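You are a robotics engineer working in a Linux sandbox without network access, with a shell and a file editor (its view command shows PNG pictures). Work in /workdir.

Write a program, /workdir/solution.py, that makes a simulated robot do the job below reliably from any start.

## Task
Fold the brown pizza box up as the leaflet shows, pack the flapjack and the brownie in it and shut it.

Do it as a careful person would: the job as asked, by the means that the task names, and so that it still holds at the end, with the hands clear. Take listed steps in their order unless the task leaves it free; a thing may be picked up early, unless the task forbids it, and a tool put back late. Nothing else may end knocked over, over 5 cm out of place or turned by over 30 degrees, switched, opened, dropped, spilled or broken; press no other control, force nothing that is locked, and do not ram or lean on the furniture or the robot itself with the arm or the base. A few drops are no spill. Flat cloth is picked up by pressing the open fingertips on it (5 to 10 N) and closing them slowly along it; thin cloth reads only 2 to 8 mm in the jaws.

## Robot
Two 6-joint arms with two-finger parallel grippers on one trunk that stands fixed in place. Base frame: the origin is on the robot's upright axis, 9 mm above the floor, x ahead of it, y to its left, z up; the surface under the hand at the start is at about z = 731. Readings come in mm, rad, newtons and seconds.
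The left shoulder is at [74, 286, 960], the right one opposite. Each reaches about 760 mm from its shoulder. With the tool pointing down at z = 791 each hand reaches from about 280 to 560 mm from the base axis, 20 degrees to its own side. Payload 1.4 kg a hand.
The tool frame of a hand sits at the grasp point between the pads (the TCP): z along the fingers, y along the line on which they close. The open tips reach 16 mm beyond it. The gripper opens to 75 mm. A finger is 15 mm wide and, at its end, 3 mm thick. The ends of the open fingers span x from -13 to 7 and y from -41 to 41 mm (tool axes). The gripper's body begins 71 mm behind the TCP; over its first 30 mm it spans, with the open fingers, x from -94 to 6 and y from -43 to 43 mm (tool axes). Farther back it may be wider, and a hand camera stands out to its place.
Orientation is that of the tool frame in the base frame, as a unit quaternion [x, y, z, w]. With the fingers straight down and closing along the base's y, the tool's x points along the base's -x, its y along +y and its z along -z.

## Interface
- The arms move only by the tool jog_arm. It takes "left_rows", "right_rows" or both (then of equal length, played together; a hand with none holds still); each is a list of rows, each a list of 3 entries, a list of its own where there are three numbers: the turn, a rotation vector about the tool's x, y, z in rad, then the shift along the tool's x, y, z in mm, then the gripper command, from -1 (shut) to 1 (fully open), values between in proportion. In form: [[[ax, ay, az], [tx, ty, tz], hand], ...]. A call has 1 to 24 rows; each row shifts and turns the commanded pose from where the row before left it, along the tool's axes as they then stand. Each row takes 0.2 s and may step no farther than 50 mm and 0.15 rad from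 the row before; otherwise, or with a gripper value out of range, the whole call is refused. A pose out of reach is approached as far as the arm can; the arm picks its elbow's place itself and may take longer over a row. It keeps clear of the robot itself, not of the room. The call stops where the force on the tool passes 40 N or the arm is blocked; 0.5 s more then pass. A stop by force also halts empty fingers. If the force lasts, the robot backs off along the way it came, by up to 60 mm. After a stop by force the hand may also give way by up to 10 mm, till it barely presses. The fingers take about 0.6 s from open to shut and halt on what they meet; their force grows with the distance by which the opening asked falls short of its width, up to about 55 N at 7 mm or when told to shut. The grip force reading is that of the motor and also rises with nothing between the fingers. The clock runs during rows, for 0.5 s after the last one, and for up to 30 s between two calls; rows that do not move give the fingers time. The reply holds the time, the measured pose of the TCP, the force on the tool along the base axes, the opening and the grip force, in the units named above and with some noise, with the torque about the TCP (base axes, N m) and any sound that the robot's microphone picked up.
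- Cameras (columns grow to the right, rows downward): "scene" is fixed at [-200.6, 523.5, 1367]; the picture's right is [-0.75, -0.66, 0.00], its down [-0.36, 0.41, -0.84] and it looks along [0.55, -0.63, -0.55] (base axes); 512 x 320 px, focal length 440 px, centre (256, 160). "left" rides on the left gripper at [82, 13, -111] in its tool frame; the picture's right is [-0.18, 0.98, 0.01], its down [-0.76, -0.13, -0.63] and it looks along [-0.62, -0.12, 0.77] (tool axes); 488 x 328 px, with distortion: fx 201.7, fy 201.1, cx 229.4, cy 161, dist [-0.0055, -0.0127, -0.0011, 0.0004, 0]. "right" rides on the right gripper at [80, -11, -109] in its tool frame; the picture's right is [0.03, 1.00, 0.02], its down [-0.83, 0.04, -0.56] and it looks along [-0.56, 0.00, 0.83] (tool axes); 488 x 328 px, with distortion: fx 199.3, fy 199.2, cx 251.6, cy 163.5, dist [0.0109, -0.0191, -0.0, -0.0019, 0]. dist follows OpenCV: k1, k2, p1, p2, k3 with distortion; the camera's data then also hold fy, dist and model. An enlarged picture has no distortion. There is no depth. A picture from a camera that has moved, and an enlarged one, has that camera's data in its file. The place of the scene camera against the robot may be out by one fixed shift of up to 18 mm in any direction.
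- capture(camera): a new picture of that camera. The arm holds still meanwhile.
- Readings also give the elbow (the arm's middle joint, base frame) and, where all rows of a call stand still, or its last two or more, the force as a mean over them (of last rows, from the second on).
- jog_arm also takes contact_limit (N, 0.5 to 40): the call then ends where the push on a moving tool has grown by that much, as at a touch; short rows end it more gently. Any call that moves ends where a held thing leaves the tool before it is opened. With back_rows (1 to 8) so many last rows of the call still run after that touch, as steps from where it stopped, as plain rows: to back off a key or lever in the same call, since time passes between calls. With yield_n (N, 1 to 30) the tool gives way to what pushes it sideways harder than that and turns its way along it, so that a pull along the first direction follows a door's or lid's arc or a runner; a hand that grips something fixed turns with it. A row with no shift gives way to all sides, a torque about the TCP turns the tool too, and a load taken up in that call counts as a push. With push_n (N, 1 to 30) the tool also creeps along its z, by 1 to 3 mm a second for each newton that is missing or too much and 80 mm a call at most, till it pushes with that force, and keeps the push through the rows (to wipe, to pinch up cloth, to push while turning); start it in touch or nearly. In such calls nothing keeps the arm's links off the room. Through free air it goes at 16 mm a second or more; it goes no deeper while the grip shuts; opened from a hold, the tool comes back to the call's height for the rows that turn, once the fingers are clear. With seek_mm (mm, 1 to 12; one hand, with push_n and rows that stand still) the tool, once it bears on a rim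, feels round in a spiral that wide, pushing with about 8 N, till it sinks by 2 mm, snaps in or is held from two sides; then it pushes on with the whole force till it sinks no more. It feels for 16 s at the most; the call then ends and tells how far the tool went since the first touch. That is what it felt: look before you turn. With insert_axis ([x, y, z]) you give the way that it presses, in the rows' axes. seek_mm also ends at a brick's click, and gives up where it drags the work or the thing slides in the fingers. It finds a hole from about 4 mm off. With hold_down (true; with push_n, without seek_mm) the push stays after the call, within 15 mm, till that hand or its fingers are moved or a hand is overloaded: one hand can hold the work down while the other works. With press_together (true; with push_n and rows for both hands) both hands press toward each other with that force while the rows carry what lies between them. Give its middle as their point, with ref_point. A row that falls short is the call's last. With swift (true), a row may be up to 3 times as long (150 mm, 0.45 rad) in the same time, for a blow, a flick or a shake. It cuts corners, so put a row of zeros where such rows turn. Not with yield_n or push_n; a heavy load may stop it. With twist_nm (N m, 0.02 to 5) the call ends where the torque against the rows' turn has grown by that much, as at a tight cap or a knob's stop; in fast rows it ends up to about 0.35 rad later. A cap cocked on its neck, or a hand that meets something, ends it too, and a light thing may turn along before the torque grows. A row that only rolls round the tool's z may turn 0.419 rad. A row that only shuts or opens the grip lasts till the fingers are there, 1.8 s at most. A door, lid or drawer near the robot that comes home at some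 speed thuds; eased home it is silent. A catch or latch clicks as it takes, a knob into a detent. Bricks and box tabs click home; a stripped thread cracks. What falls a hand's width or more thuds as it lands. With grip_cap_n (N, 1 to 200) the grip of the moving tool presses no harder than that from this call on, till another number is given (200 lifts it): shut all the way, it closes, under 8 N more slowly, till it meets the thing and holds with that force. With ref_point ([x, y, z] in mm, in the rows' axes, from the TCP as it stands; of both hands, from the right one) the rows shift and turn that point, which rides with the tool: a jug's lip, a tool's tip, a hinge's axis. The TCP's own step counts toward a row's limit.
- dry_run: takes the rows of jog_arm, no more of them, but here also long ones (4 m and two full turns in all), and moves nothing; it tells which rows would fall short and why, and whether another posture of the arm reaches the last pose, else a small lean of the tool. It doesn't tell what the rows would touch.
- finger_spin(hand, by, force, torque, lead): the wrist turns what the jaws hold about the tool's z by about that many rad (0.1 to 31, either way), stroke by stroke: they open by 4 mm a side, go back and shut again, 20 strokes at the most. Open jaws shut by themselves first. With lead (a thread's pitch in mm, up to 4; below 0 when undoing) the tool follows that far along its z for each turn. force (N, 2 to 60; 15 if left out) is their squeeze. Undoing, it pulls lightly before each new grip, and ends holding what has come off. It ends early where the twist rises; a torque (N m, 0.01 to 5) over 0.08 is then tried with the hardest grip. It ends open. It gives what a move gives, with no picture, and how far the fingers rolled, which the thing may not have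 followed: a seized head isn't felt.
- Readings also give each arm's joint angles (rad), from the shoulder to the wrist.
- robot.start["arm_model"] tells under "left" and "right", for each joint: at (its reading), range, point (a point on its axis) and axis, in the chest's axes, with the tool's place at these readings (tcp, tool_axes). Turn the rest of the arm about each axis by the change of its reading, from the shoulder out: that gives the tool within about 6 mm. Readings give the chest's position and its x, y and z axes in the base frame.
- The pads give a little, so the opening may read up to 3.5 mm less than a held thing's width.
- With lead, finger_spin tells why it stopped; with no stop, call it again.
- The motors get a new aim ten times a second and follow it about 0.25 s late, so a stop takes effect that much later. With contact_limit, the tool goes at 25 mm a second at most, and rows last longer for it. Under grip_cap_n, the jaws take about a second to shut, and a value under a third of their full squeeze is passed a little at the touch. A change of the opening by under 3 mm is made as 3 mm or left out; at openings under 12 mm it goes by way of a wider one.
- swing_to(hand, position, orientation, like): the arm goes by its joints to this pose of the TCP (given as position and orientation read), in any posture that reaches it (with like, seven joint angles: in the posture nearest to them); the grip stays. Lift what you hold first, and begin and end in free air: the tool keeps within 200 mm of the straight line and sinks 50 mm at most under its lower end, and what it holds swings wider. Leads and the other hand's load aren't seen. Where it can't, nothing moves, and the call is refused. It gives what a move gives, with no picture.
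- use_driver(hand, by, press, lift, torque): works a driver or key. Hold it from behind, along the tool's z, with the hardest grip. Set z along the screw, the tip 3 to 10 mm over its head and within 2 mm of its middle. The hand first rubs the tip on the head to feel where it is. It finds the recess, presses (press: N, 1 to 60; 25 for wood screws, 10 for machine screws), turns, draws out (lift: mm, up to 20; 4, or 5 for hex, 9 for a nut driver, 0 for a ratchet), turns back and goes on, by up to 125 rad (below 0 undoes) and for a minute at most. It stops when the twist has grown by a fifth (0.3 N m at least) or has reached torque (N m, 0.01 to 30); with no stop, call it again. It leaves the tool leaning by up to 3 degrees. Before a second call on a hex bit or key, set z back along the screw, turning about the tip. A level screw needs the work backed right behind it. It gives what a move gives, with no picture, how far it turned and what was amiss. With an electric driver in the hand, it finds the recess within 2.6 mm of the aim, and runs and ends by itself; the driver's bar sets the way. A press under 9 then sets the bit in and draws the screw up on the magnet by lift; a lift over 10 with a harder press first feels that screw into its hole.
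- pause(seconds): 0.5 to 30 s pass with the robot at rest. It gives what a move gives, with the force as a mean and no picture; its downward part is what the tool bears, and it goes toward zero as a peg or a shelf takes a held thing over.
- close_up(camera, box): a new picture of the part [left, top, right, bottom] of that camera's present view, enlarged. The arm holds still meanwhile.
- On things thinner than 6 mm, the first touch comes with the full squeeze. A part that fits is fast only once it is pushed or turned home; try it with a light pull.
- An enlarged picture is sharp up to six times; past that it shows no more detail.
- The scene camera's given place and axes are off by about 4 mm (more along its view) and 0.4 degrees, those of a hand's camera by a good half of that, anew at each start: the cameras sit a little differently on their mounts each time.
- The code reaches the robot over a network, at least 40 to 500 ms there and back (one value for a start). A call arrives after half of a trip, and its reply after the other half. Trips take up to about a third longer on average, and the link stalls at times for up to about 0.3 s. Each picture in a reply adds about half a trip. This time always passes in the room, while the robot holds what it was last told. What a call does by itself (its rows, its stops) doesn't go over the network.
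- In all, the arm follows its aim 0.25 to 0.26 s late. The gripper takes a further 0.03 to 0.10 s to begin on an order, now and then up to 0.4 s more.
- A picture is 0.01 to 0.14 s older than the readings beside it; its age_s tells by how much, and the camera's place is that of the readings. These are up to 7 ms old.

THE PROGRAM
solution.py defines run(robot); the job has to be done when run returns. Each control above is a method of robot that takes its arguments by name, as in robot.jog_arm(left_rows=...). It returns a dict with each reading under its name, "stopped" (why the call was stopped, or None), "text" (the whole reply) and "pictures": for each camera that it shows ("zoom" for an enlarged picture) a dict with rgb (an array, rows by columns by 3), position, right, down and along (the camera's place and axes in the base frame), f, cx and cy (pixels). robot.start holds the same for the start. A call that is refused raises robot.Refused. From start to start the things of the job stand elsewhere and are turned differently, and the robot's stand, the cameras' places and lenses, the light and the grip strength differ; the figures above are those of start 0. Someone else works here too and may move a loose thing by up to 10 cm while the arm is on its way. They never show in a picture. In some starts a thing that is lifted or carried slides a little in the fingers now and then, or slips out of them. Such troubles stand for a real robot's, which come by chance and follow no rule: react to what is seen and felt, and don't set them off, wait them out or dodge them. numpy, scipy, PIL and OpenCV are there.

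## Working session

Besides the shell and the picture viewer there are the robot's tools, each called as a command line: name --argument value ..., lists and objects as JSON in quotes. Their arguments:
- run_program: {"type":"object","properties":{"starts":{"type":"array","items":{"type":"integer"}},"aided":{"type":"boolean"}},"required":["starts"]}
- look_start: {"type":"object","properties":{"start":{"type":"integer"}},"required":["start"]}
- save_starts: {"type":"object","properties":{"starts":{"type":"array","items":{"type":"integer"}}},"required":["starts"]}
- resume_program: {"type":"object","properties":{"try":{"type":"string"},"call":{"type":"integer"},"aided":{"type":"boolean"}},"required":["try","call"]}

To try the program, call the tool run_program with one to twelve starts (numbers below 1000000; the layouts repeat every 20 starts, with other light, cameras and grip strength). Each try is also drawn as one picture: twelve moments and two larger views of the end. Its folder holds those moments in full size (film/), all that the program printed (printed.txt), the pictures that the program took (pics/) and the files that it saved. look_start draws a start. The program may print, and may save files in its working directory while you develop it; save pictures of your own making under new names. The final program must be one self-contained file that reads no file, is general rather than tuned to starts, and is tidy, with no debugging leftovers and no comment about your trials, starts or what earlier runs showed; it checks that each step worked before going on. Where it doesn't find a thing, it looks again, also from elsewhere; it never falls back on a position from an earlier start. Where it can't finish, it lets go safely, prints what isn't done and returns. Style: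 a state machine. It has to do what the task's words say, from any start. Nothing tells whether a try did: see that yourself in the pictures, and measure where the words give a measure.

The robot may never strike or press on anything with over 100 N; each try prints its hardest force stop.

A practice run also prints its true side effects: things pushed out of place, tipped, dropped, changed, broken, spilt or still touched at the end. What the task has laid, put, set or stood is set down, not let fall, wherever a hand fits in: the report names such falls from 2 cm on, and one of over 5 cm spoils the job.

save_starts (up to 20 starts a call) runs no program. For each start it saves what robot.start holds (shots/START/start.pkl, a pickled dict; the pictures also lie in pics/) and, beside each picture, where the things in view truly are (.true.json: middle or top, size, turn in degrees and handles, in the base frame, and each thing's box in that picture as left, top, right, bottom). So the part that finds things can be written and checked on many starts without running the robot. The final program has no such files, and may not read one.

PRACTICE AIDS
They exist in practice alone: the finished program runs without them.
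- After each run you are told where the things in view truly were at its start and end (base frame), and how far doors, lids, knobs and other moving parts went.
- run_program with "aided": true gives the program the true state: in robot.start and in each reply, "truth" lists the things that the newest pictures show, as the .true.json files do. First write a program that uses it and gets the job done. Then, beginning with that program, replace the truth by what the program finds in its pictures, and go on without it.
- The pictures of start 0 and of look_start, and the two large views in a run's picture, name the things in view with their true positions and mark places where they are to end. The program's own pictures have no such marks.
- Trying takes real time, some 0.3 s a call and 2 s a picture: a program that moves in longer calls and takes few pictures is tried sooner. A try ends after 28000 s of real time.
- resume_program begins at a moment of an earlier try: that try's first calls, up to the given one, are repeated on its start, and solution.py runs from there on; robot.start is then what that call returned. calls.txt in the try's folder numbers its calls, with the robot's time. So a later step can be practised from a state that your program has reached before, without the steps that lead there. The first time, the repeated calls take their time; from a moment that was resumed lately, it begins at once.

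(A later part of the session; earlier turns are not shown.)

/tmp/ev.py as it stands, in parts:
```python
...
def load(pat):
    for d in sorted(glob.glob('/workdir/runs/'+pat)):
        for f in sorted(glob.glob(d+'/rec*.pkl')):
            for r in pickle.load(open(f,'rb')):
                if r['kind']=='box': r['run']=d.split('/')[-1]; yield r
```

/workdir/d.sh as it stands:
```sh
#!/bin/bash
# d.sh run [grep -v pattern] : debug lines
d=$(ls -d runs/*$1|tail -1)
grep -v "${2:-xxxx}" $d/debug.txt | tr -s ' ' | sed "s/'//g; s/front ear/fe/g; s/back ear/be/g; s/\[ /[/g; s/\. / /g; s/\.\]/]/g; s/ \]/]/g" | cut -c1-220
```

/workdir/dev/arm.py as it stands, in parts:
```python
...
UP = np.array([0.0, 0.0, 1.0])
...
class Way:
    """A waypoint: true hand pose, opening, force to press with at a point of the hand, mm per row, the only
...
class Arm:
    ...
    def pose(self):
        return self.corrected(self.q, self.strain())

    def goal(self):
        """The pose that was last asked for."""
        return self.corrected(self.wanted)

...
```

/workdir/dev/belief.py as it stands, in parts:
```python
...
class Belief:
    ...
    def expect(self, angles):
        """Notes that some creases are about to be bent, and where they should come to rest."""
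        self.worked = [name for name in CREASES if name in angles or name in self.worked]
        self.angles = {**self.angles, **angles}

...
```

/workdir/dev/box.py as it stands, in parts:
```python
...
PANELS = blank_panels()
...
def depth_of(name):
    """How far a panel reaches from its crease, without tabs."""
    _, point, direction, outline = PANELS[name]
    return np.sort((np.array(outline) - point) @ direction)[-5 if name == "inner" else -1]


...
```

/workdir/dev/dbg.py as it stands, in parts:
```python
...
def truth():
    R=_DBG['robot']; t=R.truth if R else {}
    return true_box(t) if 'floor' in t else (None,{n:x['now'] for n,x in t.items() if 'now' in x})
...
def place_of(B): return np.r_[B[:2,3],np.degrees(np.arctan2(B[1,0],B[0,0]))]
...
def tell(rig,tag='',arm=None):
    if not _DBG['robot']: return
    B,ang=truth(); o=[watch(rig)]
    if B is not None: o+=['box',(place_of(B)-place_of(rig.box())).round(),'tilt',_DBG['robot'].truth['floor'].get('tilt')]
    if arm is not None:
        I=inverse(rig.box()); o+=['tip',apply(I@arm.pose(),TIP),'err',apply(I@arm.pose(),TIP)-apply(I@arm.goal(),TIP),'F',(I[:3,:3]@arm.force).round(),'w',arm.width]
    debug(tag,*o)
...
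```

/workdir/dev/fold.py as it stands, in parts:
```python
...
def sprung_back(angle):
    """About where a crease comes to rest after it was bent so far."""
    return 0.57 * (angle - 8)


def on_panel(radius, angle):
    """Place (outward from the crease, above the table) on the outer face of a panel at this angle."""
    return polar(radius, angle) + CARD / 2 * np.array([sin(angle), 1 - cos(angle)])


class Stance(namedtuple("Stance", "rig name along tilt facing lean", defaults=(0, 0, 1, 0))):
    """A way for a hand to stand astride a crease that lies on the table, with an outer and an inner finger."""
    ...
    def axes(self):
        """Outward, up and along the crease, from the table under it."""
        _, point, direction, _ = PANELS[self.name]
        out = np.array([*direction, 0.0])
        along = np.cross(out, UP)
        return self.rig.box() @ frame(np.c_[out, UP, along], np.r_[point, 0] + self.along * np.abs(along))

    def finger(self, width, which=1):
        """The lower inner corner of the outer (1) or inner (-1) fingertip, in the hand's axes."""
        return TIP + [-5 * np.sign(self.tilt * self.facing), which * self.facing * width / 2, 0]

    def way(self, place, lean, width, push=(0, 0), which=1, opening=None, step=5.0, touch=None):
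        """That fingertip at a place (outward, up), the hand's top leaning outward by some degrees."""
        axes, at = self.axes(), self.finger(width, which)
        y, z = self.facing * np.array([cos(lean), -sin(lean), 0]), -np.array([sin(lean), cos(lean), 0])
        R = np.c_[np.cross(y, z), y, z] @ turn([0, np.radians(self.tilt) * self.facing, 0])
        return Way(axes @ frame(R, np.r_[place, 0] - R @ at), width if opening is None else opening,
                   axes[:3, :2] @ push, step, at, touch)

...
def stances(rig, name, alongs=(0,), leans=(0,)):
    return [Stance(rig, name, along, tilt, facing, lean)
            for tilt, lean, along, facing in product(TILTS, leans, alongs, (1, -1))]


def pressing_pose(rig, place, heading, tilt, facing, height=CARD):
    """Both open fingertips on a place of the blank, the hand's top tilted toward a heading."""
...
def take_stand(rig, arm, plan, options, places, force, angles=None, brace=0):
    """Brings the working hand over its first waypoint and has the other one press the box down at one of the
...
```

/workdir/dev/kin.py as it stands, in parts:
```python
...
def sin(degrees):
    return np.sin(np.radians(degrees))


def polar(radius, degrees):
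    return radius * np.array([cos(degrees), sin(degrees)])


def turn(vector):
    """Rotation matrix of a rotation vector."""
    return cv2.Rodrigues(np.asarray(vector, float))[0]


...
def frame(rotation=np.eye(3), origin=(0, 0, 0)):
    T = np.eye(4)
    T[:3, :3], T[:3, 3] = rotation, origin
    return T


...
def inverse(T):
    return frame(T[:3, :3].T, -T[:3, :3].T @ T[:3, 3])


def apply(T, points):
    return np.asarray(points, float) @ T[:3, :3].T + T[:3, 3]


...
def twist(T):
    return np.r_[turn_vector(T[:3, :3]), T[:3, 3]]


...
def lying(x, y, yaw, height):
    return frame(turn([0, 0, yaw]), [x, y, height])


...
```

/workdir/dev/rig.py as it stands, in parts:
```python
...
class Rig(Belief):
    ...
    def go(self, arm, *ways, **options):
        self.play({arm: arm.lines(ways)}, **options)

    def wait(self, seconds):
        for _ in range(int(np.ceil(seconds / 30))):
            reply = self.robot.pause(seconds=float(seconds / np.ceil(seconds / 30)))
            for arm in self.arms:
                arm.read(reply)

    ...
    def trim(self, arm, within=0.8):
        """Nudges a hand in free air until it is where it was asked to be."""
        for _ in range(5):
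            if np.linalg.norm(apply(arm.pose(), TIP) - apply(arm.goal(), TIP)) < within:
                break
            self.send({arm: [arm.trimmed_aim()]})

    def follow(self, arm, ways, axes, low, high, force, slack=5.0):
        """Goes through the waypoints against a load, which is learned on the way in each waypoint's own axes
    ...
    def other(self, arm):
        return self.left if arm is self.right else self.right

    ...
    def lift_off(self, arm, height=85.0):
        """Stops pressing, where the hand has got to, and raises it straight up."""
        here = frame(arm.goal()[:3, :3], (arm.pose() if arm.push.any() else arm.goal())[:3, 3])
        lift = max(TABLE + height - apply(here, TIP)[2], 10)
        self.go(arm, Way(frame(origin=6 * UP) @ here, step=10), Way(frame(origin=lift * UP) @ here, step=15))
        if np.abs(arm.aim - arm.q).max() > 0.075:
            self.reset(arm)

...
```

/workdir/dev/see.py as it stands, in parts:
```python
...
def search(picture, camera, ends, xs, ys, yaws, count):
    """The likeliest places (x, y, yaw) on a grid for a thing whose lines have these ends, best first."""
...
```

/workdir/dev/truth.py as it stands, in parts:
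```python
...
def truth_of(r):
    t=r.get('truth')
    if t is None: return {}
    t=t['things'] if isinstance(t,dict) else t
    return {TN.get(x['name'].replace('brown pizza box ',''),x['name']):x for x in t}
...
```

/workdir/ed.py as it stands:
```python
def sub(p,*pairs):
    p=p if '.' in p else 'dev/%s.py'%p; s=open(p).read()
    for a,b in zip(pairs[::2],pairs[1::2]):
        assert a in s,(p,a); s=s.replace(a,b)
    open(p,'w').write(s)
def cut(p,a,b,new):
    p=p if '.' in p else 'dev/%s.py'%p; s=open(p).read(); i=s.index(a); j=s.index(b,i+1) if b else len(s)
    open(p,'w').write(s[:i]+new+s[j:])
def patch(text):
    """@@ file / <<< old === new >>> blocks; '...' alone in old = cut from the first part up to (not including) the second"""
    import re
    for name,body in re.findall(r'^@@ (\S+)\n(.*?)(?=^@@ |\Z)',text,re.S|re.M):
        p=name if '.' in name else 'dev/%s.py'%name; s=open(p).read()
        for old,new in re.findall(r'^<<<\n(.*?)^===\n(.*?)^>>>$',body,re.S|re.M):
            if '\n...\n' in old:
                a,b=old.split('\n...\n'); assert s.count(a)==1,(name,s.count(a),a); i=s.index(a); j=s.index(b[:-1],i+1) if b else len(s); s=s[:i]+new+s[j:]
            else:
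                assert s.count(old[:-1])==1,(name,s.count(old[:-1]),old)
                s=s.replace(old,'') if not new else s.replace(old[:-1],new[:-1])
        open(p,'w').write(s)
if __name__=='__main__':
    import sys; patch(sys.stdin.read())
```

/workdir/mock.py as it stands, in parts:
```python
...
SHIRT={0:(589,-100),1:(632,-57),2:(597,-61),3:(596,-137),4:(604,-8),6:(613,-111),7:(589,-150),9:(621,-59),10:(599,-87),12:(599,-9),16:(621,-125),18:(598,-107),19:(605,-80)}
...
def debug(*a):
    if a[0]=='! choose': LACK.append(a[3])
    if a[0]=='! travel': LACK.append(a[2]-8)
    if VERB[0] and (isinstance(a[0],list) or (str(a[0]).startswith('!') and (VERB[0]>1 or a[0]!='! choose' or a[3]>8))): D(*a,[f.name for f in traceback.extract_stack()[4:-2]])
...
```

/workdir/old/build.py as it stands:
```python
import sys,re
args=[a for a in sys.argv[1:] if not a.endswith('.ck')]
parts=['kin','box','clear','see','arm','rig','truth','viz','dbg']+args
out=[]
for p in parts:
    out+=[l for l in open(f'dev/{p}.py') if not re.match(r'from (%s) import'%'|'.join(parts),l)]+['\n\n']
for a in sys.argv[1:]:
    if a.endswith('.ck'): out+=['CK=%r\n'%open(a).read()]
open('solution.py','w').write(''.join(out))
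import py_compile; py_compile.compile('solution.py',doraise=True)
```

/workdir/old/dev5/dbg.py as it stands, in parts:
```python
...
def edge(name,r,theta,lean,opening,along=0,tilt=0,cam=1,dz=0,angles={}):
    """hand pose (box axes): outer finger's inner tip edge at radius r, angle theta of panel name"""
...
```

```bash
cd /workdir
cat > /tmp/e1.py <<'E'
def experiment(rig):
    name='side+'; arm=rig.right; depth=48
    def plan(s):
        return [s.way((55,85),14,38), s.way(on_panel(48,14),0,75), s.way((48,0),14,38,(-13,0))]
    base=take_stand(rig,arm,plan,[Stance(rig,name,0,0,1,14)],[(-40,20),(-40,35),(-55,35)],24)
    rig.go(rig.left,Way(rig.left.goal(),push=rig.left.push[:3]+4*base.axes()[:3,0],step=2))
    rig.expect({name:0})
    ang=lambda: truth()[1][name]
    off=rig.places[-1]-place_of(truth()[0])*[1,1,np.pi/180]
    for lean,width,roll,tilt,gentle in VARIANTS:
        s=base._replace(tilt=tilt); rig.places[-1]=off+place_of(truth()[0])*[1,1,np.pi/180]
        def at(place,push=(0,0),step=4,a=0): return s.way(place,lean-roll*a,width,push,step=step)
        def where(): return apply(inverse(s.axes())@arm.pose(),s.finger(width))
        def Fh(): return (s.axes()[:3,:3].T@arm.force)
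        def Ln(): return -np.degrees(np.arcsin((s.axes()[:3,:3].T@arm.pose()[:3,1])[1]))
        try:
            rig.go(arm,at((55,25),step=12),at((55,7),step=12),grip_cap_n=200); rig.trim(arm,1.5)
            rig.go(arm,at((54,0),step=3),at((54,0),(0,-6)),at((48,0),(-8,-5),2),at((48,0),(-4,-14),2),at((48,0),(-13,-10),2))
            p0=where(); a0=ang(); out=['a0 %.1f L %.1f'%(a0,Ln())]; a=2
            while ang()<10.5 and a<40 and where()[0]>p0[0]-15:
                a+=3; th=min(a,11)
                rig.go(arm,at(on_panel(48,th)+(0,(a-th)*.8),(-13,0),3,th))
            a1=ang(); out.append('at %.1f L %.1f cl %.1f'%(a1,Ln(),where()[1]-p0[1]-48*sin(a1)+48*sin(a0)))
            if gentle:
                rig.wait(gentle); rig.go(arm,at(on_panel(48,5),(-10,0),2,5)); out.append('low %.1f'%ang())
                rig.go(arm,at(on_panel(48,5),(0,0),2,5),at((56,6),(0,0),2,5)); out.append('rest %.1f'%ang())
            for P in (10.5,9,8,7,6,5,4,3,2,1,0)*(not gentle):
                if ang()<a1-2 or where()[0]<p0[0]-15: break
                rig.go(arm,at(on_panel(48,th)+(0,(a-th)*.8),(-P,0),2,th),rest=2)
                out.append('%g:%.1f'%(P,ang()))
            debug('V',(lean,width,roll,tilt),*out[:2],*out[2:][-3:])
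            rig.go(arm,at((where()[0],where()[1]+5),step=6,a=th),at((where()[0]+10,28),step=8))
        except Trouble as t:
            debug('V',(lean,width,roll,tilt),str(t)[:80]); break
    raise Stop
globals()['VARIANTS']=[(5,50,1,0,0),(3,50,1,0,0),(1,50,1,0,0),(7,50,1,0,0),(3,50,1,20,0),(3,50,1,-20,0),(3,50,1,30,0),(3,75,0,0,0),(3,75,0,25,0),(5,50,1,0,1),(10,50,0,0,0),(5,50,1,0,40),(10,50,0,0,0),(10,50,0,0,0)]
experiment(job.rig)
E
python3 build.py runs/060_start40/sides_74.ck "do=$(cat /tmp/e1.py)"
```

```text
resume at call 74
```

resume_program --try "060_start40" --call 74 --aided true

```text
start 40: the program ran to its end; ended at 811 s after 494 calls; force stops 0; side effects: bake box is still touched; picture: runs/063_start40/film.png
truly, at the start (base frame, mm): brown pizza box middle [324.0, -229.0, 733.0], turned 166.0 degrees; flapjack middle [310.0, 154.0, 752.0], turned 110.0 degrees; brown pizza box inside top [324.0, -231.0, 734.0], turned 166.0 degrees; brownie middle [377.0, 212.0, 752.0], turned -80.0 degrees; brown pizza box right side middle [217.0, -203.0, 733.0], turned to 0.0 degrees (shut 90.0, open 0.0); brown pizza box right front ear middle [245.0, -89.0, 733.0], turned to -0.0 degrees (shut 90.0, open 0.0); brown pizza box front wall middle [352.0, -117.0, 733.0], turned to -0.0 degrees (shut 90.0, open 0.0); brown pizza box wall top middle [359.0, -90.0, 733.0], turned to -0.0 degrees (shut 90.0, open 0.0); brown pizza box right back ear middle [190.0, -315.0, 733.0], turned to 0.0 degrees (shut 90.0, open 0.0); brown pizza box back wall middle [297.0, -342.0, 733.0], turned to -0.0 degrees (shut 90.0, open 0.0); brown pizza box inner wall middle [365.0, -64.0, 733.0], turned to 0.0 degrees (shut 90.0, open 0.0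); brown pizza box left side middle [432.0, -256.0, 733.0], turned to 0.0 degrees (shut 90.0, open 0.0); tray bake board middle [329.0, 182.0, 737.0], turned -68.0 degrees; brown pizza box left front ear middle [460.0, -142.0, 733.0], turned to -0.0 degrees (shut 90.0, open 0.0); brown pizza box left back ear middle [404.0, -368.0, 733.0], turned to 0.0 degrees (shut 90.0, open 0.0); brown pizza box lid middle [270.0, -449.0, 733.0], turned to 0.0 degrees (shut 90.0, open 0.0)
truly, at the end (base frame, mm): brown pizza box middle [316.0, -229.0, 733.0], turned 164.0 degrees; flapjack middle [310.0, 154.0, 752.0], turned 110.0 degrees; brown pizza box inside top [315.0, -230.0, 734.0], turned 164.0 degrees; brownie middle [377.0, 212.0, 752.0], turned -80.0 degrees; brown pizza box left side middle [422.0, -259.0, 733.0], turned to 0.0 degrees (shut 90.0, open 0.0); brown pizza box right side middle [209.0, -198.0, 733.0], turned to 0.0 degrees (shut 90.0, open 0.0); brown pizza box front wall middle [348.0, -117.0, 733.0], turned to 0.0 degrees (shut 90.0, open 0.0); brown pizza box right front ear middle [242.0, -85.0, 733.0], turned to 0.0 degrees (shut 90.0, open 0.0); brown pizza box wall top middle [355.0, -91.0, 733.0], turned to -0.0 degrees (shut 90.0, open 0.0); brown pizza box left front ear middle [454.0, -146.0, 733.0], turned to 0.0 degrees (shut 90.0, open 0.0); brown pizza box left back ear middle [390.0, -370.0, 733.0], turned to 0.1 degrees (shut 90.0, open 0.0); brown pizza box inner wall middle [363.0, -65.0, 733.0], turned to -0.0 degrees (shut 90.0, open 0.0); brown pizza box back wall middle [284.0, -340.0, 733.0], turned to 0.0 degrees (shut 90.0, open 0.0); brown pizza box right back ear middle [178.0, -309.0, 733.0], turned to 0.0 degrees (shut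 90.0, open 0.0); brown pizza box left lid wing middle [349.0, -477.0, 733.0], turned to -0.0 degrees (shut 90.0, open 0.0); yellow t-shirt middle [589.0, -100.0, 763.0], its own corners (two of the hem, then the upper outer ends) [[510.0, -98.0, 733.0], [582.0, -95.0, 733.0], [630.0, -202.0, 732.0], [541.0, -19.0, 732.0]], the middle of its top edge [671.0, -129.0, 736.0], 21% lying open
truly, parts that move: brown pizza box right side turns from 90 (shut) to 0 (open) degrees: 0 at the start, 0 to 0 on the way, 0 at the end; brown pizza box right front ear turns from 90 (shut) to 0 (open) degrees: -0 at the start, -0 to -0 on the way, 0 at the end; brown pizza box front wall turns from 90 (shut) to 0 (open) degrees: -0 at the start, -0 to 0.1 on the way, 0 at the end; brown pizza box wall top turns from 90 (shut) to 0 (open) degrees: -0 at the start, -0 to -0 on the way, -0 at the end; brown pizza box right back ear turns from 90 (shut) to 0 (open) degrees: 0 at the start, 0 to 0 on the way, 0 at the end; brown pizza box back wall turns from 90 (shut) to 0 (open) degrees: -0 at the start, -0 to -0 on the way, 0 at the end; brown pizza box inner wall turns from 90 (shut) to 0 (open) degrees: 0 at the start, 0 to 0 on the way, -0 at the end; brown pizza box left side turns from 90 (shut) to 0 (open) degrees: 0 at the start, 0 to 13.8 on the way, 0 at the end
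```

```bash
cd /workdir && ./d.sh start40 look
```

```text
[74] ! choose ((side+, 0, 0, 1, 14), ((-40, 20), 115, 30, -1)) 0.8
[117] V (5, 50, 1, 0) a0 0.0 L 6.1 at 10.5 L -4.3 cl 0.8 6:10.6 5:10.5 4:0.0
[151] V (3, 50, 1, 0) a0 0.3 L 4.2 at 11.5 L -6.4 cl 0.8 5:11.8 4:11.7 3:-0.0
[171] V (1, 50, 1, 0) a0 0.1 L 2.4 at -0.0 L 5.8 cl 2.7
[211] V (7, 50, 1, 0) a0 0.0 L 8.1 at 13.7 L -2.3 cl 1.4 8:13.8 7:13.7 6:-0.0
[247] V (3, 50, 1, 20) a0 0.0 L 4.3 at 11.3 L -6.3 cl 1.2 4:11.4 3:11.0 2:-0.0
[279] V (3, 50, 1, -20) a0 0.0 L 4.3 at 11.1 L -6.0 cl 0.6 4:11.5 3:11.4 2:-0.0
[311] V (3, 50, 1, 30) a0 -0.0 L 4.2 at 11.4 L -6.4 cl 1.6 5:11.5 4:11.5 3:-0.0
[347] V (3, 75, 0, 0) a0 0.0 L 4.3 at 12.9 L 4.9 cl 2.2 8:12.9 7:12.9 6:0.0
[391] V (3, 75, 0, 25) a0 -0.0 L 4.0 at 11.4 L 4.2 cl 2.4 6:12.3 5:12.3 4:0.0
[418] V (5, 50, 1, 0) a0 0.0 L 6.4 at 11.5 L -4.2 cl 0.2 low 2.7 rest 1.2
[460] V (10, 50, 0, 0) a0 0.0 L 11.2 at 11.4 L 11.5 cl 2.9 7:12.7 6:12.5 5:-0.0
[492] V (5, 50, 1, 0) a0 0.0 L 6.3 at 11.1 L -4.3 cl 0.6 low 2.5 rest 1.2
[530] V (10, 50, 0, 0) a0 0.0 L 11.1 at 10.7 L 11.4 cl 2.9 7:11.4 6:11.2 5:-0.0
[566] V (10, 50, 0, 0) a0 0.0 L 10.9 at 11.3 L 11.4 cl 2.7 8:12.4 7:12.4 6:0.0
[568] end t=811 wall=1336 cpu=5 03:33:43
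```

```bash
cd /workdir
cat > /tmp/dev.py <<'E'
import sys,pickle,glob,re; sys.path.insert(0,'/workdir/dev')
from truth import *
np.set_printoptions(precision=2,suppress=True,linewidth=200)
pose=lambda r,s: frame(Rotation.from_quat(r[s+'_orientation']).as_matrix(),r[s+'_position'])
ok=[]
for d in sorted(glob.glob('/workdir/runs/'+sys.argv[1])):
    L=pickle.load(open(d+'/log.pkl','rb')); C={s:pose(L[0][2],s) for s in('left','right')}; last=L[0][2]
    for i,(n,k,r) in enumerate(L):
        if n=='swing_to': C[k['hand']]=frame(Rotation.from_quat(k['orientation']).as_matrix(),k['position'])
        if n!='jog_arm': continue
        st=r['stopped']; m=re.search(r'row (\d+) \((\w+)',st or ''); N=int(m[1]) if m else 99
        for s in C:
            for row in k.get(s+'_rows',[])[:N]: C[s]=C[s]@frame(turn(row[0]),row[1])
            t=twist(inverse(pose(last if st else r,s))@C[s]); dv=(np.linalg.norm(t[3:]).round(),np.linalg.norm(t[:3]).round(2))
            if m and m[2]==s and 'left the tool' not in st: print(d[-11:],i,s,st[25:75],*dv,last[s+'_wrist_force'],'rows',len(k.get(s+'_rows',[])),N)
            elif not st and s+'_rows' in k: ok.append(dv)
        if st: C={s:pose(r,s) for s in C}
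        last=r
ok=np.array(ok); print(np.sort(ok[:,0])[-12:],np.sort(ok[:,1])[-12:])
E
python3 /tmp/dev.py '0[56][790]_*'; ./d.sh 060_start49 "look" | sed -n '/^\[338\]/,/^\[398\]/p' | cut -c1-120 | grep -v reset
```

```text
/057_start0 164 right and): the force on the tool passed its limit at 44 65.0 0.42 [-5.0, 3.7, 31.8] rows 23 4
/057_start0 181 right hand): the force on the tool passed its limit at 4 83.0 0.42 [-1.2, 1.8, -2.0] rows 11 11
/057_start0 199 right hand): the force on the tool passed its limit at 4 83.0 0.41 [2.2, -0.3, -4.0] rows 11 11
057_start13 666 left nd): the force on the tool passed its limit at 43  63.0 0.1 [-2.1, -1.6, 16.2] rows 4 4
060_start40 411 left and): the arm was blocked (hand on something outsi 249.0 0.79 [2.7, -3.0, 24.9] rows 11 11
060_start40 446 left nd): the arm was blocked (hand on something outsid 228.0 0.69 [0.3, -1.3, 24.0] rows 7 7
060_start47 294 left nd): the arm was blocked (hand on something outsid 223.0 0.69 [-0.3, -1.1, 24.7] rows 9 9
060_start47 1492 left nd): the force on the tool passed its limit at 47  74.0 0.24 [-1.8, 5.1, 25.5] rows 2 2
060_start49 115 right and): the arm was blocked; the commanded pose is n 111.0 0.44 [17.1, -3.4, -4.5] rows 5 5
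060_start49 363 left nd): the force on the tool passed its limit at 40  205.0 0.65 [11.6, -2.7, 23.3] rows 0 7
060_start49 398 left nd): the force on the tool passed its limit at 40  194.0 0.59 [3.6, 2.1, 23.7] rows 0 4
060_start49 435 left nd): the arm was blocked (hand on something outsid 220.0 0.68 [0.2, 0.9, 23.9] rows 9 9
060_start52 387 left and): the arm was blocked (hand on something outsi 215.0 0.69 [3.1, -0.7, 25.3] rows 11 11
[190. 191. 191. 192. 194. 196. 198. 205. 207. 215. 270. 279.] [0.57 0.58 0.58 0.58 0.59 0.64 0.65 0.67 0.67 0.69 0.72 0.75]
[338] seen [383 -160 6] side- 1(0)
[338] == sides 7 t=560
[338] ! choose ((side-, 0, -30, -1, 7.5), ((40, 35), 115, 30, -1)) 2.5
[361] loaded -0 box [-3 3 -0] tilt 0 tip [-94.7 5.2 9] err [6 0.8 2] F [-20 -2 16] w 70.6
[363] ! TROUBLE a move was cut short: stopped in row 7 (left hand): the force on the tool passed its limit at 40 N (the 
[363] == sides 8 t=598
[379] seen [400 -156 9] side- 2(1)
[379] ! choose ((side-, 15, -20, -1, 14), ((40, 35), 90, 38, -1)) 2.4
[396] loaded 1 box [-2 3 -0] tilt 0 tip [-122 20.8 7.8] err [-5.1 1 1.7] F [-18 -3 20] w 37.8
[398] ! TROUBLE a move was cut short: stopped in row 4 (left hand): the force on the tool passed its limit at 40 N (the 
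```

```bash
cd /workdir && python3 ed.py <<'E'
@@ fold
<<<
def take_stand(rig, arm, plan, options, places, force, angles=None, brace=0):
...
    holder = rig.other(arm)
    with rig.supposing
===
def take_stand(rig, arm, plan, options, places, force, angles=None, brace=0):
    """Brings the working hand over its first waypoint and has the other one press the box down at one of the
    places, out of the way of the panels at these angles and perhaps braced. Gives the option that was chosen."""
    def hold(option):
        return [Way(pressing_pose(rig, *option), 50, brace - force * UP, touch=()), Way(pressing_pose(rig, *option, 85), 50)]

>>>
<<<
def pry_up(rig, name, arm, alongs, holds, force):
...
def bend_over(
===
def pry_up(rig, name, arm, alongs, holds, force):
    """Lifts a flat panel off the table by a pad that pushes on its cut edge, while the other hand holds the blank.
    The hand rolls along with the panel, its inner finger just clear of the crease, so that the pad lies flat."""
    depth, angles = depth_of(name), (8, 16, 24, 32, 39)

    def at(stance, place, push=(0, 0), step=2, roll=0):
        return stance.way(place, stance.lean - roll, depth + 2, push, step=step)

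    def lifting(stance, angle, push=0):
        return at(stance, on_panel(depth, angle), polar(-push, angle - 17), 3, min(angle, 19))

    def plan(stance):
        return [at(stance, (depth + 7, 85)), lifting(stance, 0, force), lifting(stance, angles[-1], force)]

    options = stances(rig, name, alongs, np.degrees(np.array([3.4, 4.6]) / (depth + 2)).round(1).tolist())
    stance = take_stand(rig, arm, plan, options, holds, 20, brace=3 * options[0].axes()[:3, 0])
    rig.expect({"front": 1, "top": 5, name: 15} if name == "inner" else {name: sprung_back(angles[-1])})
    rig.go(arm, at(stance, (depth + 7, 7), step=12), grip_cap_n=200)
    rig.trim(arm, 1.5)
    rig.go(arm, at(stance, (depth + 6, 0), step=3), at(stance, (depth + 6, 0), (0, -5), 4),
           *[at(stance, (depth, 0), push) for push in ((-force, -3), (-4, -12), (-force, -8))])
    tell(rig, 'loaded', arm)  #DEV
    rig.follow(arm, [lifting(stance, angle) for angle in angles], map(stance.swing_axes, angles),
               (0, force, -2), (11, force, 2), (2, force, 0))
    rig.lift_off(arm)
    rig.lift_off(rig.other(arm))


>>>
@@ rig
<<<
                worst = max(worst, 120 * (0.15 - min(arm.chain.margin(q), 0.1 + arm.chain.margin(aim))))
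===
                margin = min(arm.chain.margin(q), 0.1 + arm.chain.margin(aim), 0.15 + MOST_STRAIN - np.abs(aim - q).max())
                worst = max(worst, 120 * (0.15 - margin))
>>>
<<<
MOST_LACK = 13.0
===
MOST_LACK = 13.0
MOST_STRAIN = 0.42      # rad by which a joint can be held back before its motor gives up
>>>
@@ job
<<<
PRY_FORCES = (14, 16, 13, 18)
===
PRY_FORCES = (11, 13, 10, 14)
>>>
E
export OMP_NUM_THREADS=1; python3 build.py; (python3 feas.py pside+ pside- pfront > /tmp/a.txt &  python3 feas.py pwing+ pwing- pflap > /tmp/b.txt; wait); cat /tmp/a.txt /tmp/b.txt
```

```text
pside+ x (335, 350, 365, 380, 395) yaw (-12, 0, 12)
 -120   3   3   3   3   3  |  6   6   7   4   4  | 11   9   9   8   2 
 -160   3   3   3   3   3  |  9   9   9   5   5  | 12   9   9   9   5 
 -200   6t  4   4   4   4  | 10  10   9   7   6  |  -  17t 15  10   5 
 -230   8   6   6   6   5  | 10  10   9   7   6  |  -   -   -   -   7 
pside- x (335, 350, 365, 380, 395) yaw (-12, 0, 12)
 -120   -   -   -   -   -  |  -  15t 10  10  10  | 14t  9   9   8   7 
 -160   -   -   -  13  12  |  -  15t  9   9   9  | 14t  7t  6   6   5 
 -200   -   -   -  10  10  |  -  15t  9   9   8  | 14t  3   3   3   3 
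 -230   -   -   -  10  10  |  -  15t  6   6   6  | 14t  3   3   3   3 
pfront x (335, 350, 365, 380, 395) yaw (-12, 0, 12)
 -120   0   0   0   0   -  |  0   0   0   0   0  |  0   0   0   0   0 
 -160   0   -   2   1   1  |  0   0   0   -   -  |  0   0   0   0   0 
 -200   4   2   -   3   3  |  -   -   2   2   3  |  -   1   -   2   2 
 -230   6   4   3   3m  3  |  2   -   3   3   -  |  -   6   -   5   4 
pwing+ x (335, 350, 365, 380, 395) yaw (-12, 0, 12)
  -50   -   -  17  10  10  | 16  15  10   9   8  | 12  10   -   -   - 
  -80   -   -   -  10  10  | 15  14  10   9   8  |  -   -   -   -   - 
  -95   -   -  17  10  10  | 14  13  12   8   8  |  -   -   -   -   - 
 -110   -   -  16  10  10  | 13  12  12  10   -  |  -   -   -   -   - 
pwing- x (335, 350, 365, 380, 395) yaw (-12, 0, 12)
  -50   -   -   -   -   -  |  -   5t  6   6   6  |  3   3   3   3   3 
  -80   -   -   -   -   -  |  -   3t  3   5   -  |  3   3   6   -   - 
  -95   -   -   -   -   -  |  -   3t 16   -   -  |  3   -   -   -   - 
 -110   -   -   -   -   -  |  -   -   -   -   -  |  -   -   -   -   - 
pflap x (335, 350, 365, 380, 395) yaw (-12, 0, 12)
  -50   2   2   2   2   2  |  2   2   3   3   3  |  3   5   6   7   9 
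  -80   2   2   2   2   2  |  3   3   3   5   -  |  5   7   -   -   - 
  -95   3   2   2   4   4  |  3   3   -   -   -  | 11   -   -   -   - 
 -110   3   3   -  14t 14t | 13   -   -   -   -  |  -   -   -   -   - 
```

```bash
cd /workdir && ./d.sh 060_start47 "look\|reset" | sed -n '/== ears 1 /,$p' | grep -v "follow" | cut -c1-150; ./d.sh 060_start47 "look\|reset" | sed -n '1,/== ears 1 /p' | grep  "place\|seen" | cut -c1-100
```

```text
[437] == ears 1 t=772
[437] ! choose ((90, 0), ((0, 80), 65, 15, 1)) 0.7
[464] ear be+ 140
[478] seen [372 -186 -2] be+ 82(82) fe- 0(-7) be- 0(-7)
[478] == ears 2 t=837
[478] ! choose ((105, 0), ((0, 55), 65, 15, 1)) 0.5
[507] ear be- 21
[523] seen [374 -185 -2] fe- 0(-7) be- 7(8)
[523] == ears 3 t=900
[523] ! choose ((90, 0), ((0, 80), 115, 15, -1)) 0.7
[544] ear be- 148
[560] seen [373 -184 -2] fe- 0(-7) be- 85(83)
[560] == ears 4 t=964
[560] ! choose ((110, 26), ((0, -55), -40, 0, 1)) 1.1
[595] ear fe+ 158
[609] seen [374 -185 -2] fe+ 105(117) fe- 0(-7)
[609] == ears 5 t=1026
[609] ! choose ((110, 26), ((0, -55), -140, 0, -1)) 1.1
[626] ear fe- 145
[642] seen [375 -186 -2] fe+ 93(117) fe- 81(81)
[642] == ears 6 t=1077
[643] == front_wall 1 t=1077
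[643] ! choose ((inner, 0, 0, 1, 14), ((0, -30), -40, 0, 1)) 0.1
[668] loaded 0 0 -0 82 80 117 81 box [-7 3 -0] tilt 0 tip [4.3 169.3 4.6] err [4.2 -4.7 0.2] F [-3 16 10] w 38.5
[700] seen [373 -187 -2] front -1(0) top 8(1) inner 29(35) fe+ 86(109)
[700] == front_wall 2 t=1148
[700] ! choose ((front, 0, 0, 1, 24), ((0, -45), -40, 0, 1)) 0.1
[749] seen [373 -187 -2] front 0(-0) top 40(2) inner -9(35) fe+ 86(107)
[749] == front_wall 3 t=1218
[749] ! choose ((front, 0, 10, 1, 24), ((0, -45), -180, 0, -1)) 0.3
[796] seen [373 -187 -2] front -1(2) top 40(2) inner -5(35) fe+ 86(103)
[796] == front_wall 4 t=1286
[796] ! choose ((front, 0, -10, 1, 24), ((-25, -45), -180, 0, -1)) 0.7
[847] seen [373 -188 -2] front -1(4) top 8(2) inner 35(35) fe+ 89(104)
[847] == front_wall 5 t=1357
[847] ! choose ((front, 0, -20, 1, 24), ((0, -125), -90, 0, 1)) 1.2
[906] seen [374 -187 -2] front 39(43) top 40(4) inner 10(47) side+ 67(66) fe+ 91(123)
[906] == front_wall 6 t=1437
[906] ! choose ((front, 0, -30, 1, 24), ((0, -125), -115, 0, 1)) 1.6
[965] seen [371 -186 -2] front 44(46) top 8(4) inner 51(49) fe+ 95(124)
[965] == front_wall 7 t=1518
[965] ! choose ((front, 0, 0, 1, 24), ((0, -125), -65, 0, 1)) 2.3
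[1026] seen [373 -187 -2] front 49(54) top 23(4) inner 54(51) fe+ 81(126)
[1026] == front_wall 8 t=1595
[1027] == inner_wall 1 t=1595
[1027] ! choose [(side+, -20, 0, -1, -2)] 1.7
[1048] straight side+ 91
[1061] seen [370 -187 -2] front 25(50) top 22(4) side+ 84(83) fe+ 91(120)
[1061] == inner_wall 2 t=1678
[1061] ! place roll_and_lock [370 -187 -2] [370 -80 -4] 0.7 2
[1061] ! choose [(side+, 0, 0, -1, -2)] 0.0
[1094] seen [364 -92 -4] front 38(48) top 21(3) inner 54(48) side+ 81(83) fe+ 93(114)
[1094] == inner_wall 3 t=1723
[1094] ! choose ((front, -62, 0, 1, 24), ((0, -125), -90, 0, 1)) 1.7
[1171] seen [363 -97 -4] front 49(52) top 7(4) inner 48(50) fe+ 93(121)
[1171] == inner_wall 4 t=1802
[1171] ! choose ((front, -62, 7, 1, 24), ((0, -125), -65, 0, 1)) 4.5
[1234] seen [364 -97 -5] front 51(52) top 9(4) inner 46(50) fe+ 92(121)
[1234] == inner_wall 5 t=1878
[1234] ! choose [(side+, 0, 0, -1, -2)] 0.0
[1263] straight side+ 91
[1276] seen [364 -93 -5] front 44(50) side+ 84(84) fe+ 85(115)
[1276] == inner_wall 6 t=1972
[1276] ! place roll_and_lock [364 -93 -5] [350 -80 0] 0.6 2
[1276] ! choose [(side+, -20, 0, -1, -2)] 0.1
[1319] seen [353 -91 -1] side+ 86(84) fe+ 92(115)
[1319] == inner_wall 7 t=2022
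[1319] ! choose ((front, -45, 0, 1, 24), ((0, -125), -140, 0, -1)) 0.6
[1380] seen [351 -91 -2] front 51(52) top 24(4) inner 30(50) fe+ 97(117)
[1380] == inner_wall 8 t=2093
[1380] ! choose ((front, -55, 7, 1, 24), ((0, -125), -90, 15, 1)) 1.3
[1449] seen [351 -92 -2] front 56(53) top -9(4) inner 58(50) fe+ 97(117)
[1449] == inner_wall 9 t=2178
[1449] ! choose ((front, -45, 7, 1, 24), ((0, -125), -65, 15, 1)) 1.6
[1492] ! TROUBLE a move was cut short: stopped in row 2 (left hand): the force on the tool passed its limit at 47 N (the readings are from after the s
[1492] == inner_wall 10 t=2227
[1492] end t=2227 wall=12106 cpu=175 23:17:19
[134] seen [361 -202 -26] side+ 18(16)
[193] seen [356 -201 -27] side+ 84(82)
[193] ! place pry_up [356 -201 -27] [370 -180 -4] 2.5 2
[226] seen [370 -184 -4] side+ 84(82)
[271] seen [372 -185 -2] side- 7(6)
[312] seen [371 -185 -2] side- 7(6)
[367] seen [373 -184 -2] side- 20(18)
[436] seen [377 -185 -2] side- 82(85) fe- 0(-7) be- 0(-7)
```

```bash
cd /workdir && cat > /tmp/thing.py <<'E'
import sys,pickle,glob; sys.path.insert(0,'/workdir/dev')
from truth import *
L=pickle.load(open(sorted(glob.glob('/workdir/runs/*'+sys.argv[1]))[-1]+'/log.pkl','rb')); was={}
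for i,(n,k,r) in enumerate(L):
    for name,t in truth_of(r).items():
        if name not in PANELS and 'inside' not in name and 'centre' in t:
            c=np.r_[t['centre'],t.get('yaw',0)]
            if name not in was or np.abs(c-was[name]).max()>5: print(i,name,c.round()); was[name]=c
E
python3 /tmp/thing.py 060_start47; ./d.sh 060_start47 "look\|reset" | sed -n '/^\[668\]/,/^\[749\]/p;/^\[847\] ==/,/^\[906\]/p;/^\[1094\] ==/,/^\[1171\]/p' | grep follow | sed 's/follow //; s/\] \[[^[]*\] \([-0-9 ]*\)$/] \1/' | cut -c1-90
```

```text
0 flapjack [320. 155. 759.  88.]
0 brownie [ 398.   92.  759. -120.]
0 tray bake board [ 370.  126.  744. -104.]
0 yellow t-shirt [ 589. -150.  771.    0.]
14 box leaflet [ 583. -541.  872.  -87.]
185 yellow t-shirt [ 571. -142.  769.    0.]
206 yellow t-shirt [ 547. -108.  769.    0.]
583 yellow t-shirt [496. -78. 766.   0.]
585 yellow t-shirt [488. -76. 766.   0.]
587 yellow t-shirt [480. -74. 766.   0.]
597 yellow t-shirt [475. -63. 766.   0.]
766 yellow t-shirt [479. -67. 772.   0.]
768 yellow t-shirt [478. -58. 767.   0.]
815 yellow t-shirt [479. -64. 771.   0.]
819 yellow t-shirt [478. -57. 767.   0.]
874 yellow t-shirt [480. -64. 775.   0.]
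878 yellow t-shirt [480. -70. 782.   0.]
880 yellow t-shirt [478. -78. 783.   0.]
882 yellow t-shirt [479. -83. 777.   0.]
886 yellow t-shirt [479. -90. 776.   0.]
892 yellow t-shirt [477. -71. 775.   0.]
929 yellow t-shirt [477. -78. 777.   0.]
937 yellow t-shirt [478. -84. 777.   0.]
947 yellow t-shirt [476. -71. 775.   0.]
992 yellow t-shirt [476. -83. 776.   0.]
994 yellow t-shirt [477. -89. 775.   0.]
1012 yellow t-shirt [475. -72. 776.   0.]
1072 yellow t-shirt [474.   0. 779.   0.]
1297 yellow t-shirt [463.   4. 777.   0.]
[670] 0 [2 14 0] [4.1 -5.8 -5.1] 1 0 -0 82 80 117 81
[672] 1 [2.8 14 -0.4] [9.5 -7 -4.8] 2 1 1 82 80 117 81
[674] 1 [4.2 14 -0.9] [3.4 -5.3 -4.3] 2 5 5 82 80 117 81
[676] 2 [4.7 14 -1.2] [8.7 -6.1 -4.1] 2 7 7 82 80 117 81
[678] 2 [5.8 14 -1.6] [7 -5.8 -4.1] 2 8 8 82 80 117 81
[680] 2 [6.6 14 -1.9] [1.4 -4.7 -3.8] 1 12 11 82 80 117 81
[682] 3 [6.8 14 -2] [-2.6 -3.3 -3.5] -0 16 24 82 80 117 81
[684] 4 [6.5 14 -2] [-65.6 -29.3 10.5] 0 1 35 82 80 109 81
[715] 0 [2 1.5 0] [0.6 -2.4 1.8] 1 6 51 82 80 109 81
[717] 1 [2.1 0.6 0.2] [1.4 -4.7 1.5] 8 8 55 82 80 111 81
[719] 2 [2.2 -1 0.3] [3.4 -5 1.3] 14 10 59 82 80 113 81
[721] 3 [2.6 -1 0.4] [-11.7 5.4 -5.8] -0 2 35 82 80 107 81
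[723] 4 [1 -0.2 -0.1] [-3.9 4.7 2.5] -0 2 35 82 80 107 81
[725] 5 [1 0.3 0.1] [-1.8 1.2 2] -0 2 35 82 80 107 81
[727] 6 [1 0.4 0.3] [-1 -4 0.4] -0 2 35 82 80 107 81
[729] 7 [1 0.1 0.3] [-1.3 -0.2 -2.5] -0 2 35 82 80 107 81
[731] 8 [1 0.1 0.1] [-3.1 -2.2 -1.3] -0 2 35 82 80 107 81
[733] 9 [1 -0.1 -0] [-0.7 -2.2 1] -0 2 35 82 80 107 81
[870] 0 [2 1.5 0] [-1.5 -2.9 2.7] [0 0] 7 7 52 nan nan 104 81
[872] 1 [1.9 0.4 0.2] [-0.7 -2.7 2.6] [0 0] 13 7 53 nan nan 105 81
[874] 2 [1.8 -0.3 0.5] [5.8 -4.9 2.3] [0 0] 14 8 54 nan nan 106 81
[876] 2 [2.4 -1 0.7] [3.4 -2.6 0.8] [0 0] 15 8 55 nan nan 106 81
[878] 3 [2.7 -1 0.7] [2.7 0.4 0.8] [0.1 0] 22 12 68 nan nan 110 81
[880] 4 [3.1 -1 0.8] [1.8 -1.3 0.8] [0.1 0] 43 13 69 nan nan 122 81
[882] 5 [3.5 -1 0.9] [0 -2.8 -1.6] [0.1 -0] 63 11 66 78 nan 138 83
[884] 6 [3.5 -1 0.7] [-0 -5.9 -1.2] 75 13 72 72 80 152 86
[886] 7 [3.5 -1 0.6] [0.3 -5.8 -1.4] 79 14 78 69 80 159 87
[888] 8 [3.5 -1 0.5] [0.4 -5 -1.2] 82 14 85 67 80 164 88
[890] 9 [3.6 -1 0.4] [2.7 -4.4 -1.6] 83 14 87 66 80 165 88
[1115] 0 [3 0.5 0] [-1.8 -4.2 4.7] [0.1 -0] 69 6 65 nan 80 nan 85
[1117] 1 [2 0 0.4] [-1 -8.6 4.7] [0.1 -0] 78 9 70 nan 80 nan 87
[1119] 1 [1.6 -0.9 0.9] [-1 -8.5 4.4] [0.1 -0] 78 9 70 nan 80 nan 87
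[1121] 1 [1.2 -1.9 1.3] [-0.6 -4.7 2.9] [0.1 -0] 78 8 69 nan 80 nan 87
[1123] 2 [1 -2.4 1.6] [5 -0.3 0.5] [0.1 -0] 80 10 75 nan 80 144 87
[1125] 3 [2.3 -2.4 1.6] [7.4 -3.8 0.3] [0.2 -0] 81 11 78 nan 80 147 88
[1127] 3 [3.8 -2.9 1.6] [6.2 -4.3 0.2] [0.2 -0] 81 11 79 nan 80 148 88
[1129] 3 [5.1 -3.5 1.7] [5.8 -4.1 0.3] [0.2 -0] 81 11 80 nan 80 148 88
[1131] 3 [6.3 -4.1 1.7] [5.2 -3.6 0.3] [0.2 -0] 81 12 79 nan 80 148 88
[1133] 3 [7.4 -4.6 1.7] [4.3 -3.5 0.3] [0.2 -0] 81 12 81 nan 80 148 88
[1135] 4 [8.3 -5 1.7] [7.7 -5.3 0.3] [0.3 -0] 81 12 80 nan 80 150 88
[1137] 4 [9.7 -5 1.8] [7 -5.6 0.2] [0.3 -0] 81 12 81 nan 80 150 88
[1139] 4 [11 -5 1.8] [6.3 -5.6 0.2] [0.3 -0] 81 12 82 nan 80 150 88
[1141] 4 [12.1 -5 1.8] [6.9 -5.8 0.1] [0.3 -0] 81 12 81 nan 80 151 88
[1143] 4 [13.4 -5 1.8] [6.8 -5.9 0] [0.3 -0.1] 81 12 81 nan 80 151 88
[1145] 4 [14.6 -5 1.8] [6.9 -4.9 -0] [0.3 -0.1] 81 12 82 nan 80 151 88
[1147] 4 [15.9 -5 1.8] [6.4 -4.5 -0.2] [0.1 0.6] 80 12 82 nan 80 152 88
[1149] 4 [17.1 -5 1.8] [6.2 -4.8 -0.1] [0.2 0.6] 80 12 82 nan 80 152 88
[1151] 4 [18.2 -5 1.8] [6 -4.9 -0.1] [0.2 0.6] 80 12 82 nan 80 152 88
[1153] 4 [19.4 -5 1.8] [5.9 -5.1 0.1] [0.2 0.6] 80 12 82 nan 80 152 88
[1155] 4 [20 -5 1.8] [5.7 -5.1 0.2] [0.2 0.6] 80 12 83 nan 80 152 87
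```

View /workdir/runs/060_start47/film.png

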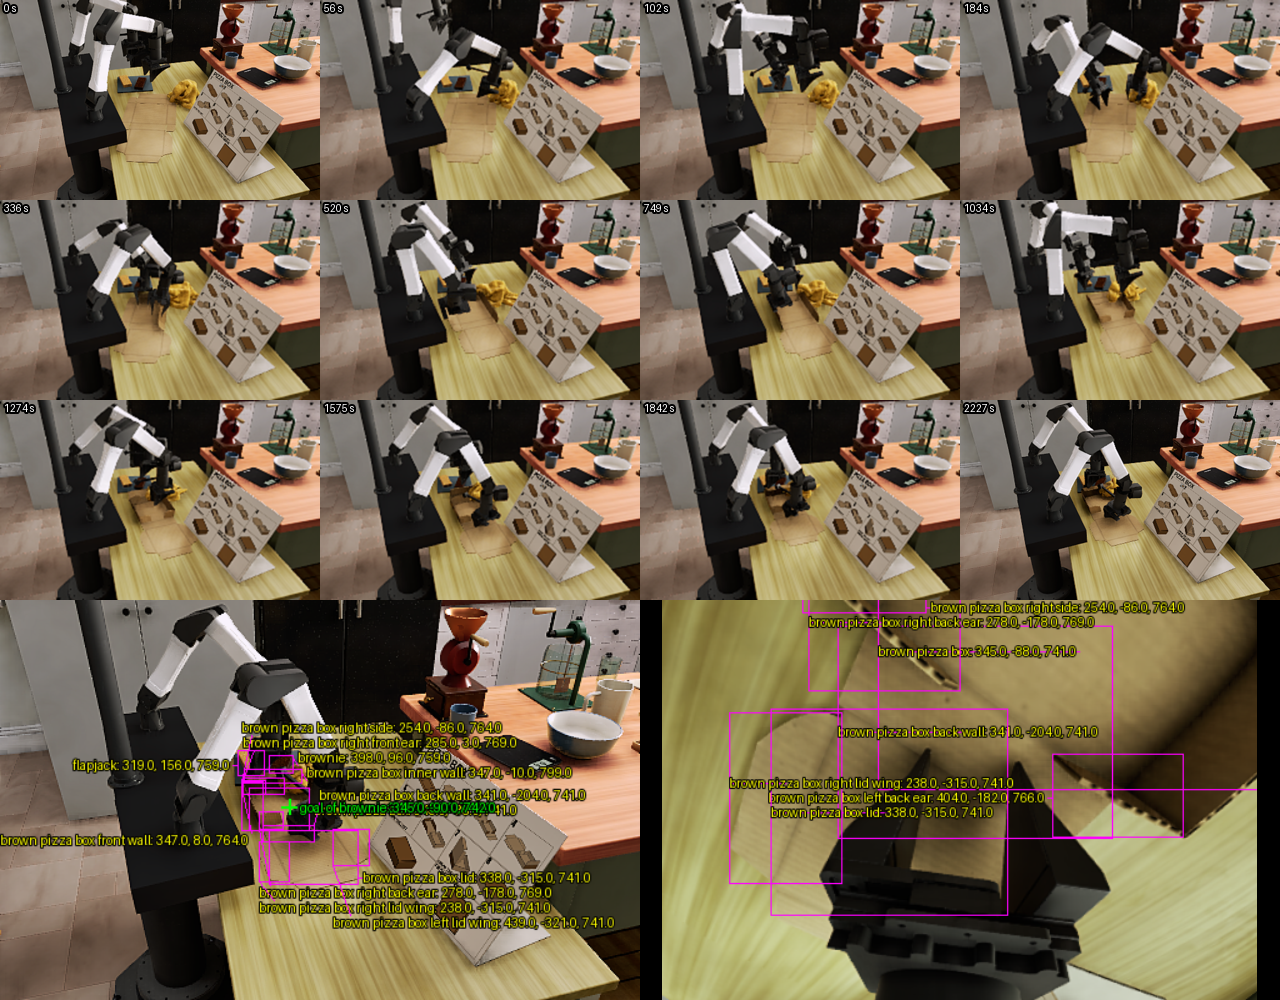

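```bash
cd /workdir
python3 /tmp/thing.py 059_start27 | tail -4; python3 - <<'E'
import sys,json,glob; sys.path.insert(0,'dev')
from truth import *
P=np.vstack([np.linspace(a,b,8) for p in PANELS.values() for a,b in zip(p[3],np.roll(p[3],1,0))])
for s in range(20):
    t={}
    for f in glob.glob('shots/%d/**/*.true.json'%s,recursive=True): t.update(truth_of({'truth':json.load(open(f))}))
    b=t['floor']; B=lying(*b['centre'][:2],np.radians(b['yaw']-180),0)
    if 'yellow t-shirt' not in t: print(s,'-',end='; '); continue
    c=apply(inverse(B),t['yellow t-shirt']['centre'])[:2]
    print(s,c.round(),round(np.linalg.norm(P-c,axis=1).min()),{n:x['now'] for n,x in t.items() if abs(x.get('now',0))>.25} or '',end='; ')
E
export OMP_NUM_THREADS=1; echo; WHY=1 python3 feas.py one pside+ 350 -160 0 | grep pair | sed "s/'//g" | sort -t'[' -k2 -n -r | head -8;  WHY=1 python3 feas.py one pside+ 350 -160 0 | tail -1
```

```text
10 box leaflet [ 583. -541.  872.  -87.]
222 yellow t-shirt [ 582. -146.  770.    0.]
223 yellow t-shirt [ 568. -141.  767.    0.]
321 yellow t-shirt [ 568. -129.  765.    0.]
0 -; 1 -; 2 [293.  91.] 159 ; 3 -; 4 -; 5 -; 6 -; 7 -; 8 -; 9 -; 10 -; 11 -; 12 [328.  77.] 194 ; 13 -; 14 -; 15 -; 16 [316. 127.] 184 ; 17 -; 18 [285. 162.] 156 ; 19 -; 
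pair (side+, 0, 0, 1, 5.3) ((-40, 35), 115, 45, -1) 0 2 [46, -17]
pair (side+, 15, 10, 1, 5.3) ((-40, 35), 115, 45, -1) 0 2 [43, -16]
pair (side+, 0, 10, 1, 5.3) ((-40, 20), 115, 45, -1) 0 2 [43, -16]
pair (side+, 0, 0, 1, 3.9) ((-40, 35), 115, 45, -1) 0 2 [43, -16]
pair (side+, 0, 10, 1, 5.3) ((-40, 35), 115, 45, -1) 0 2 [42, -19]
pair (side+, 15, 10, 1, 3.9) ((-40, 35), 115, 45, -1) 0 2 [40, -14]
pair (side+, 0, 30, 1, 5.3) ((-40, 35), 115, 45, -1) 1 2 [40, 9]
pair (side+, 0, 10, 1, 3.9) ((-40, 20), 115, 45, -1) 0 2 [40, -14]
  9 
```

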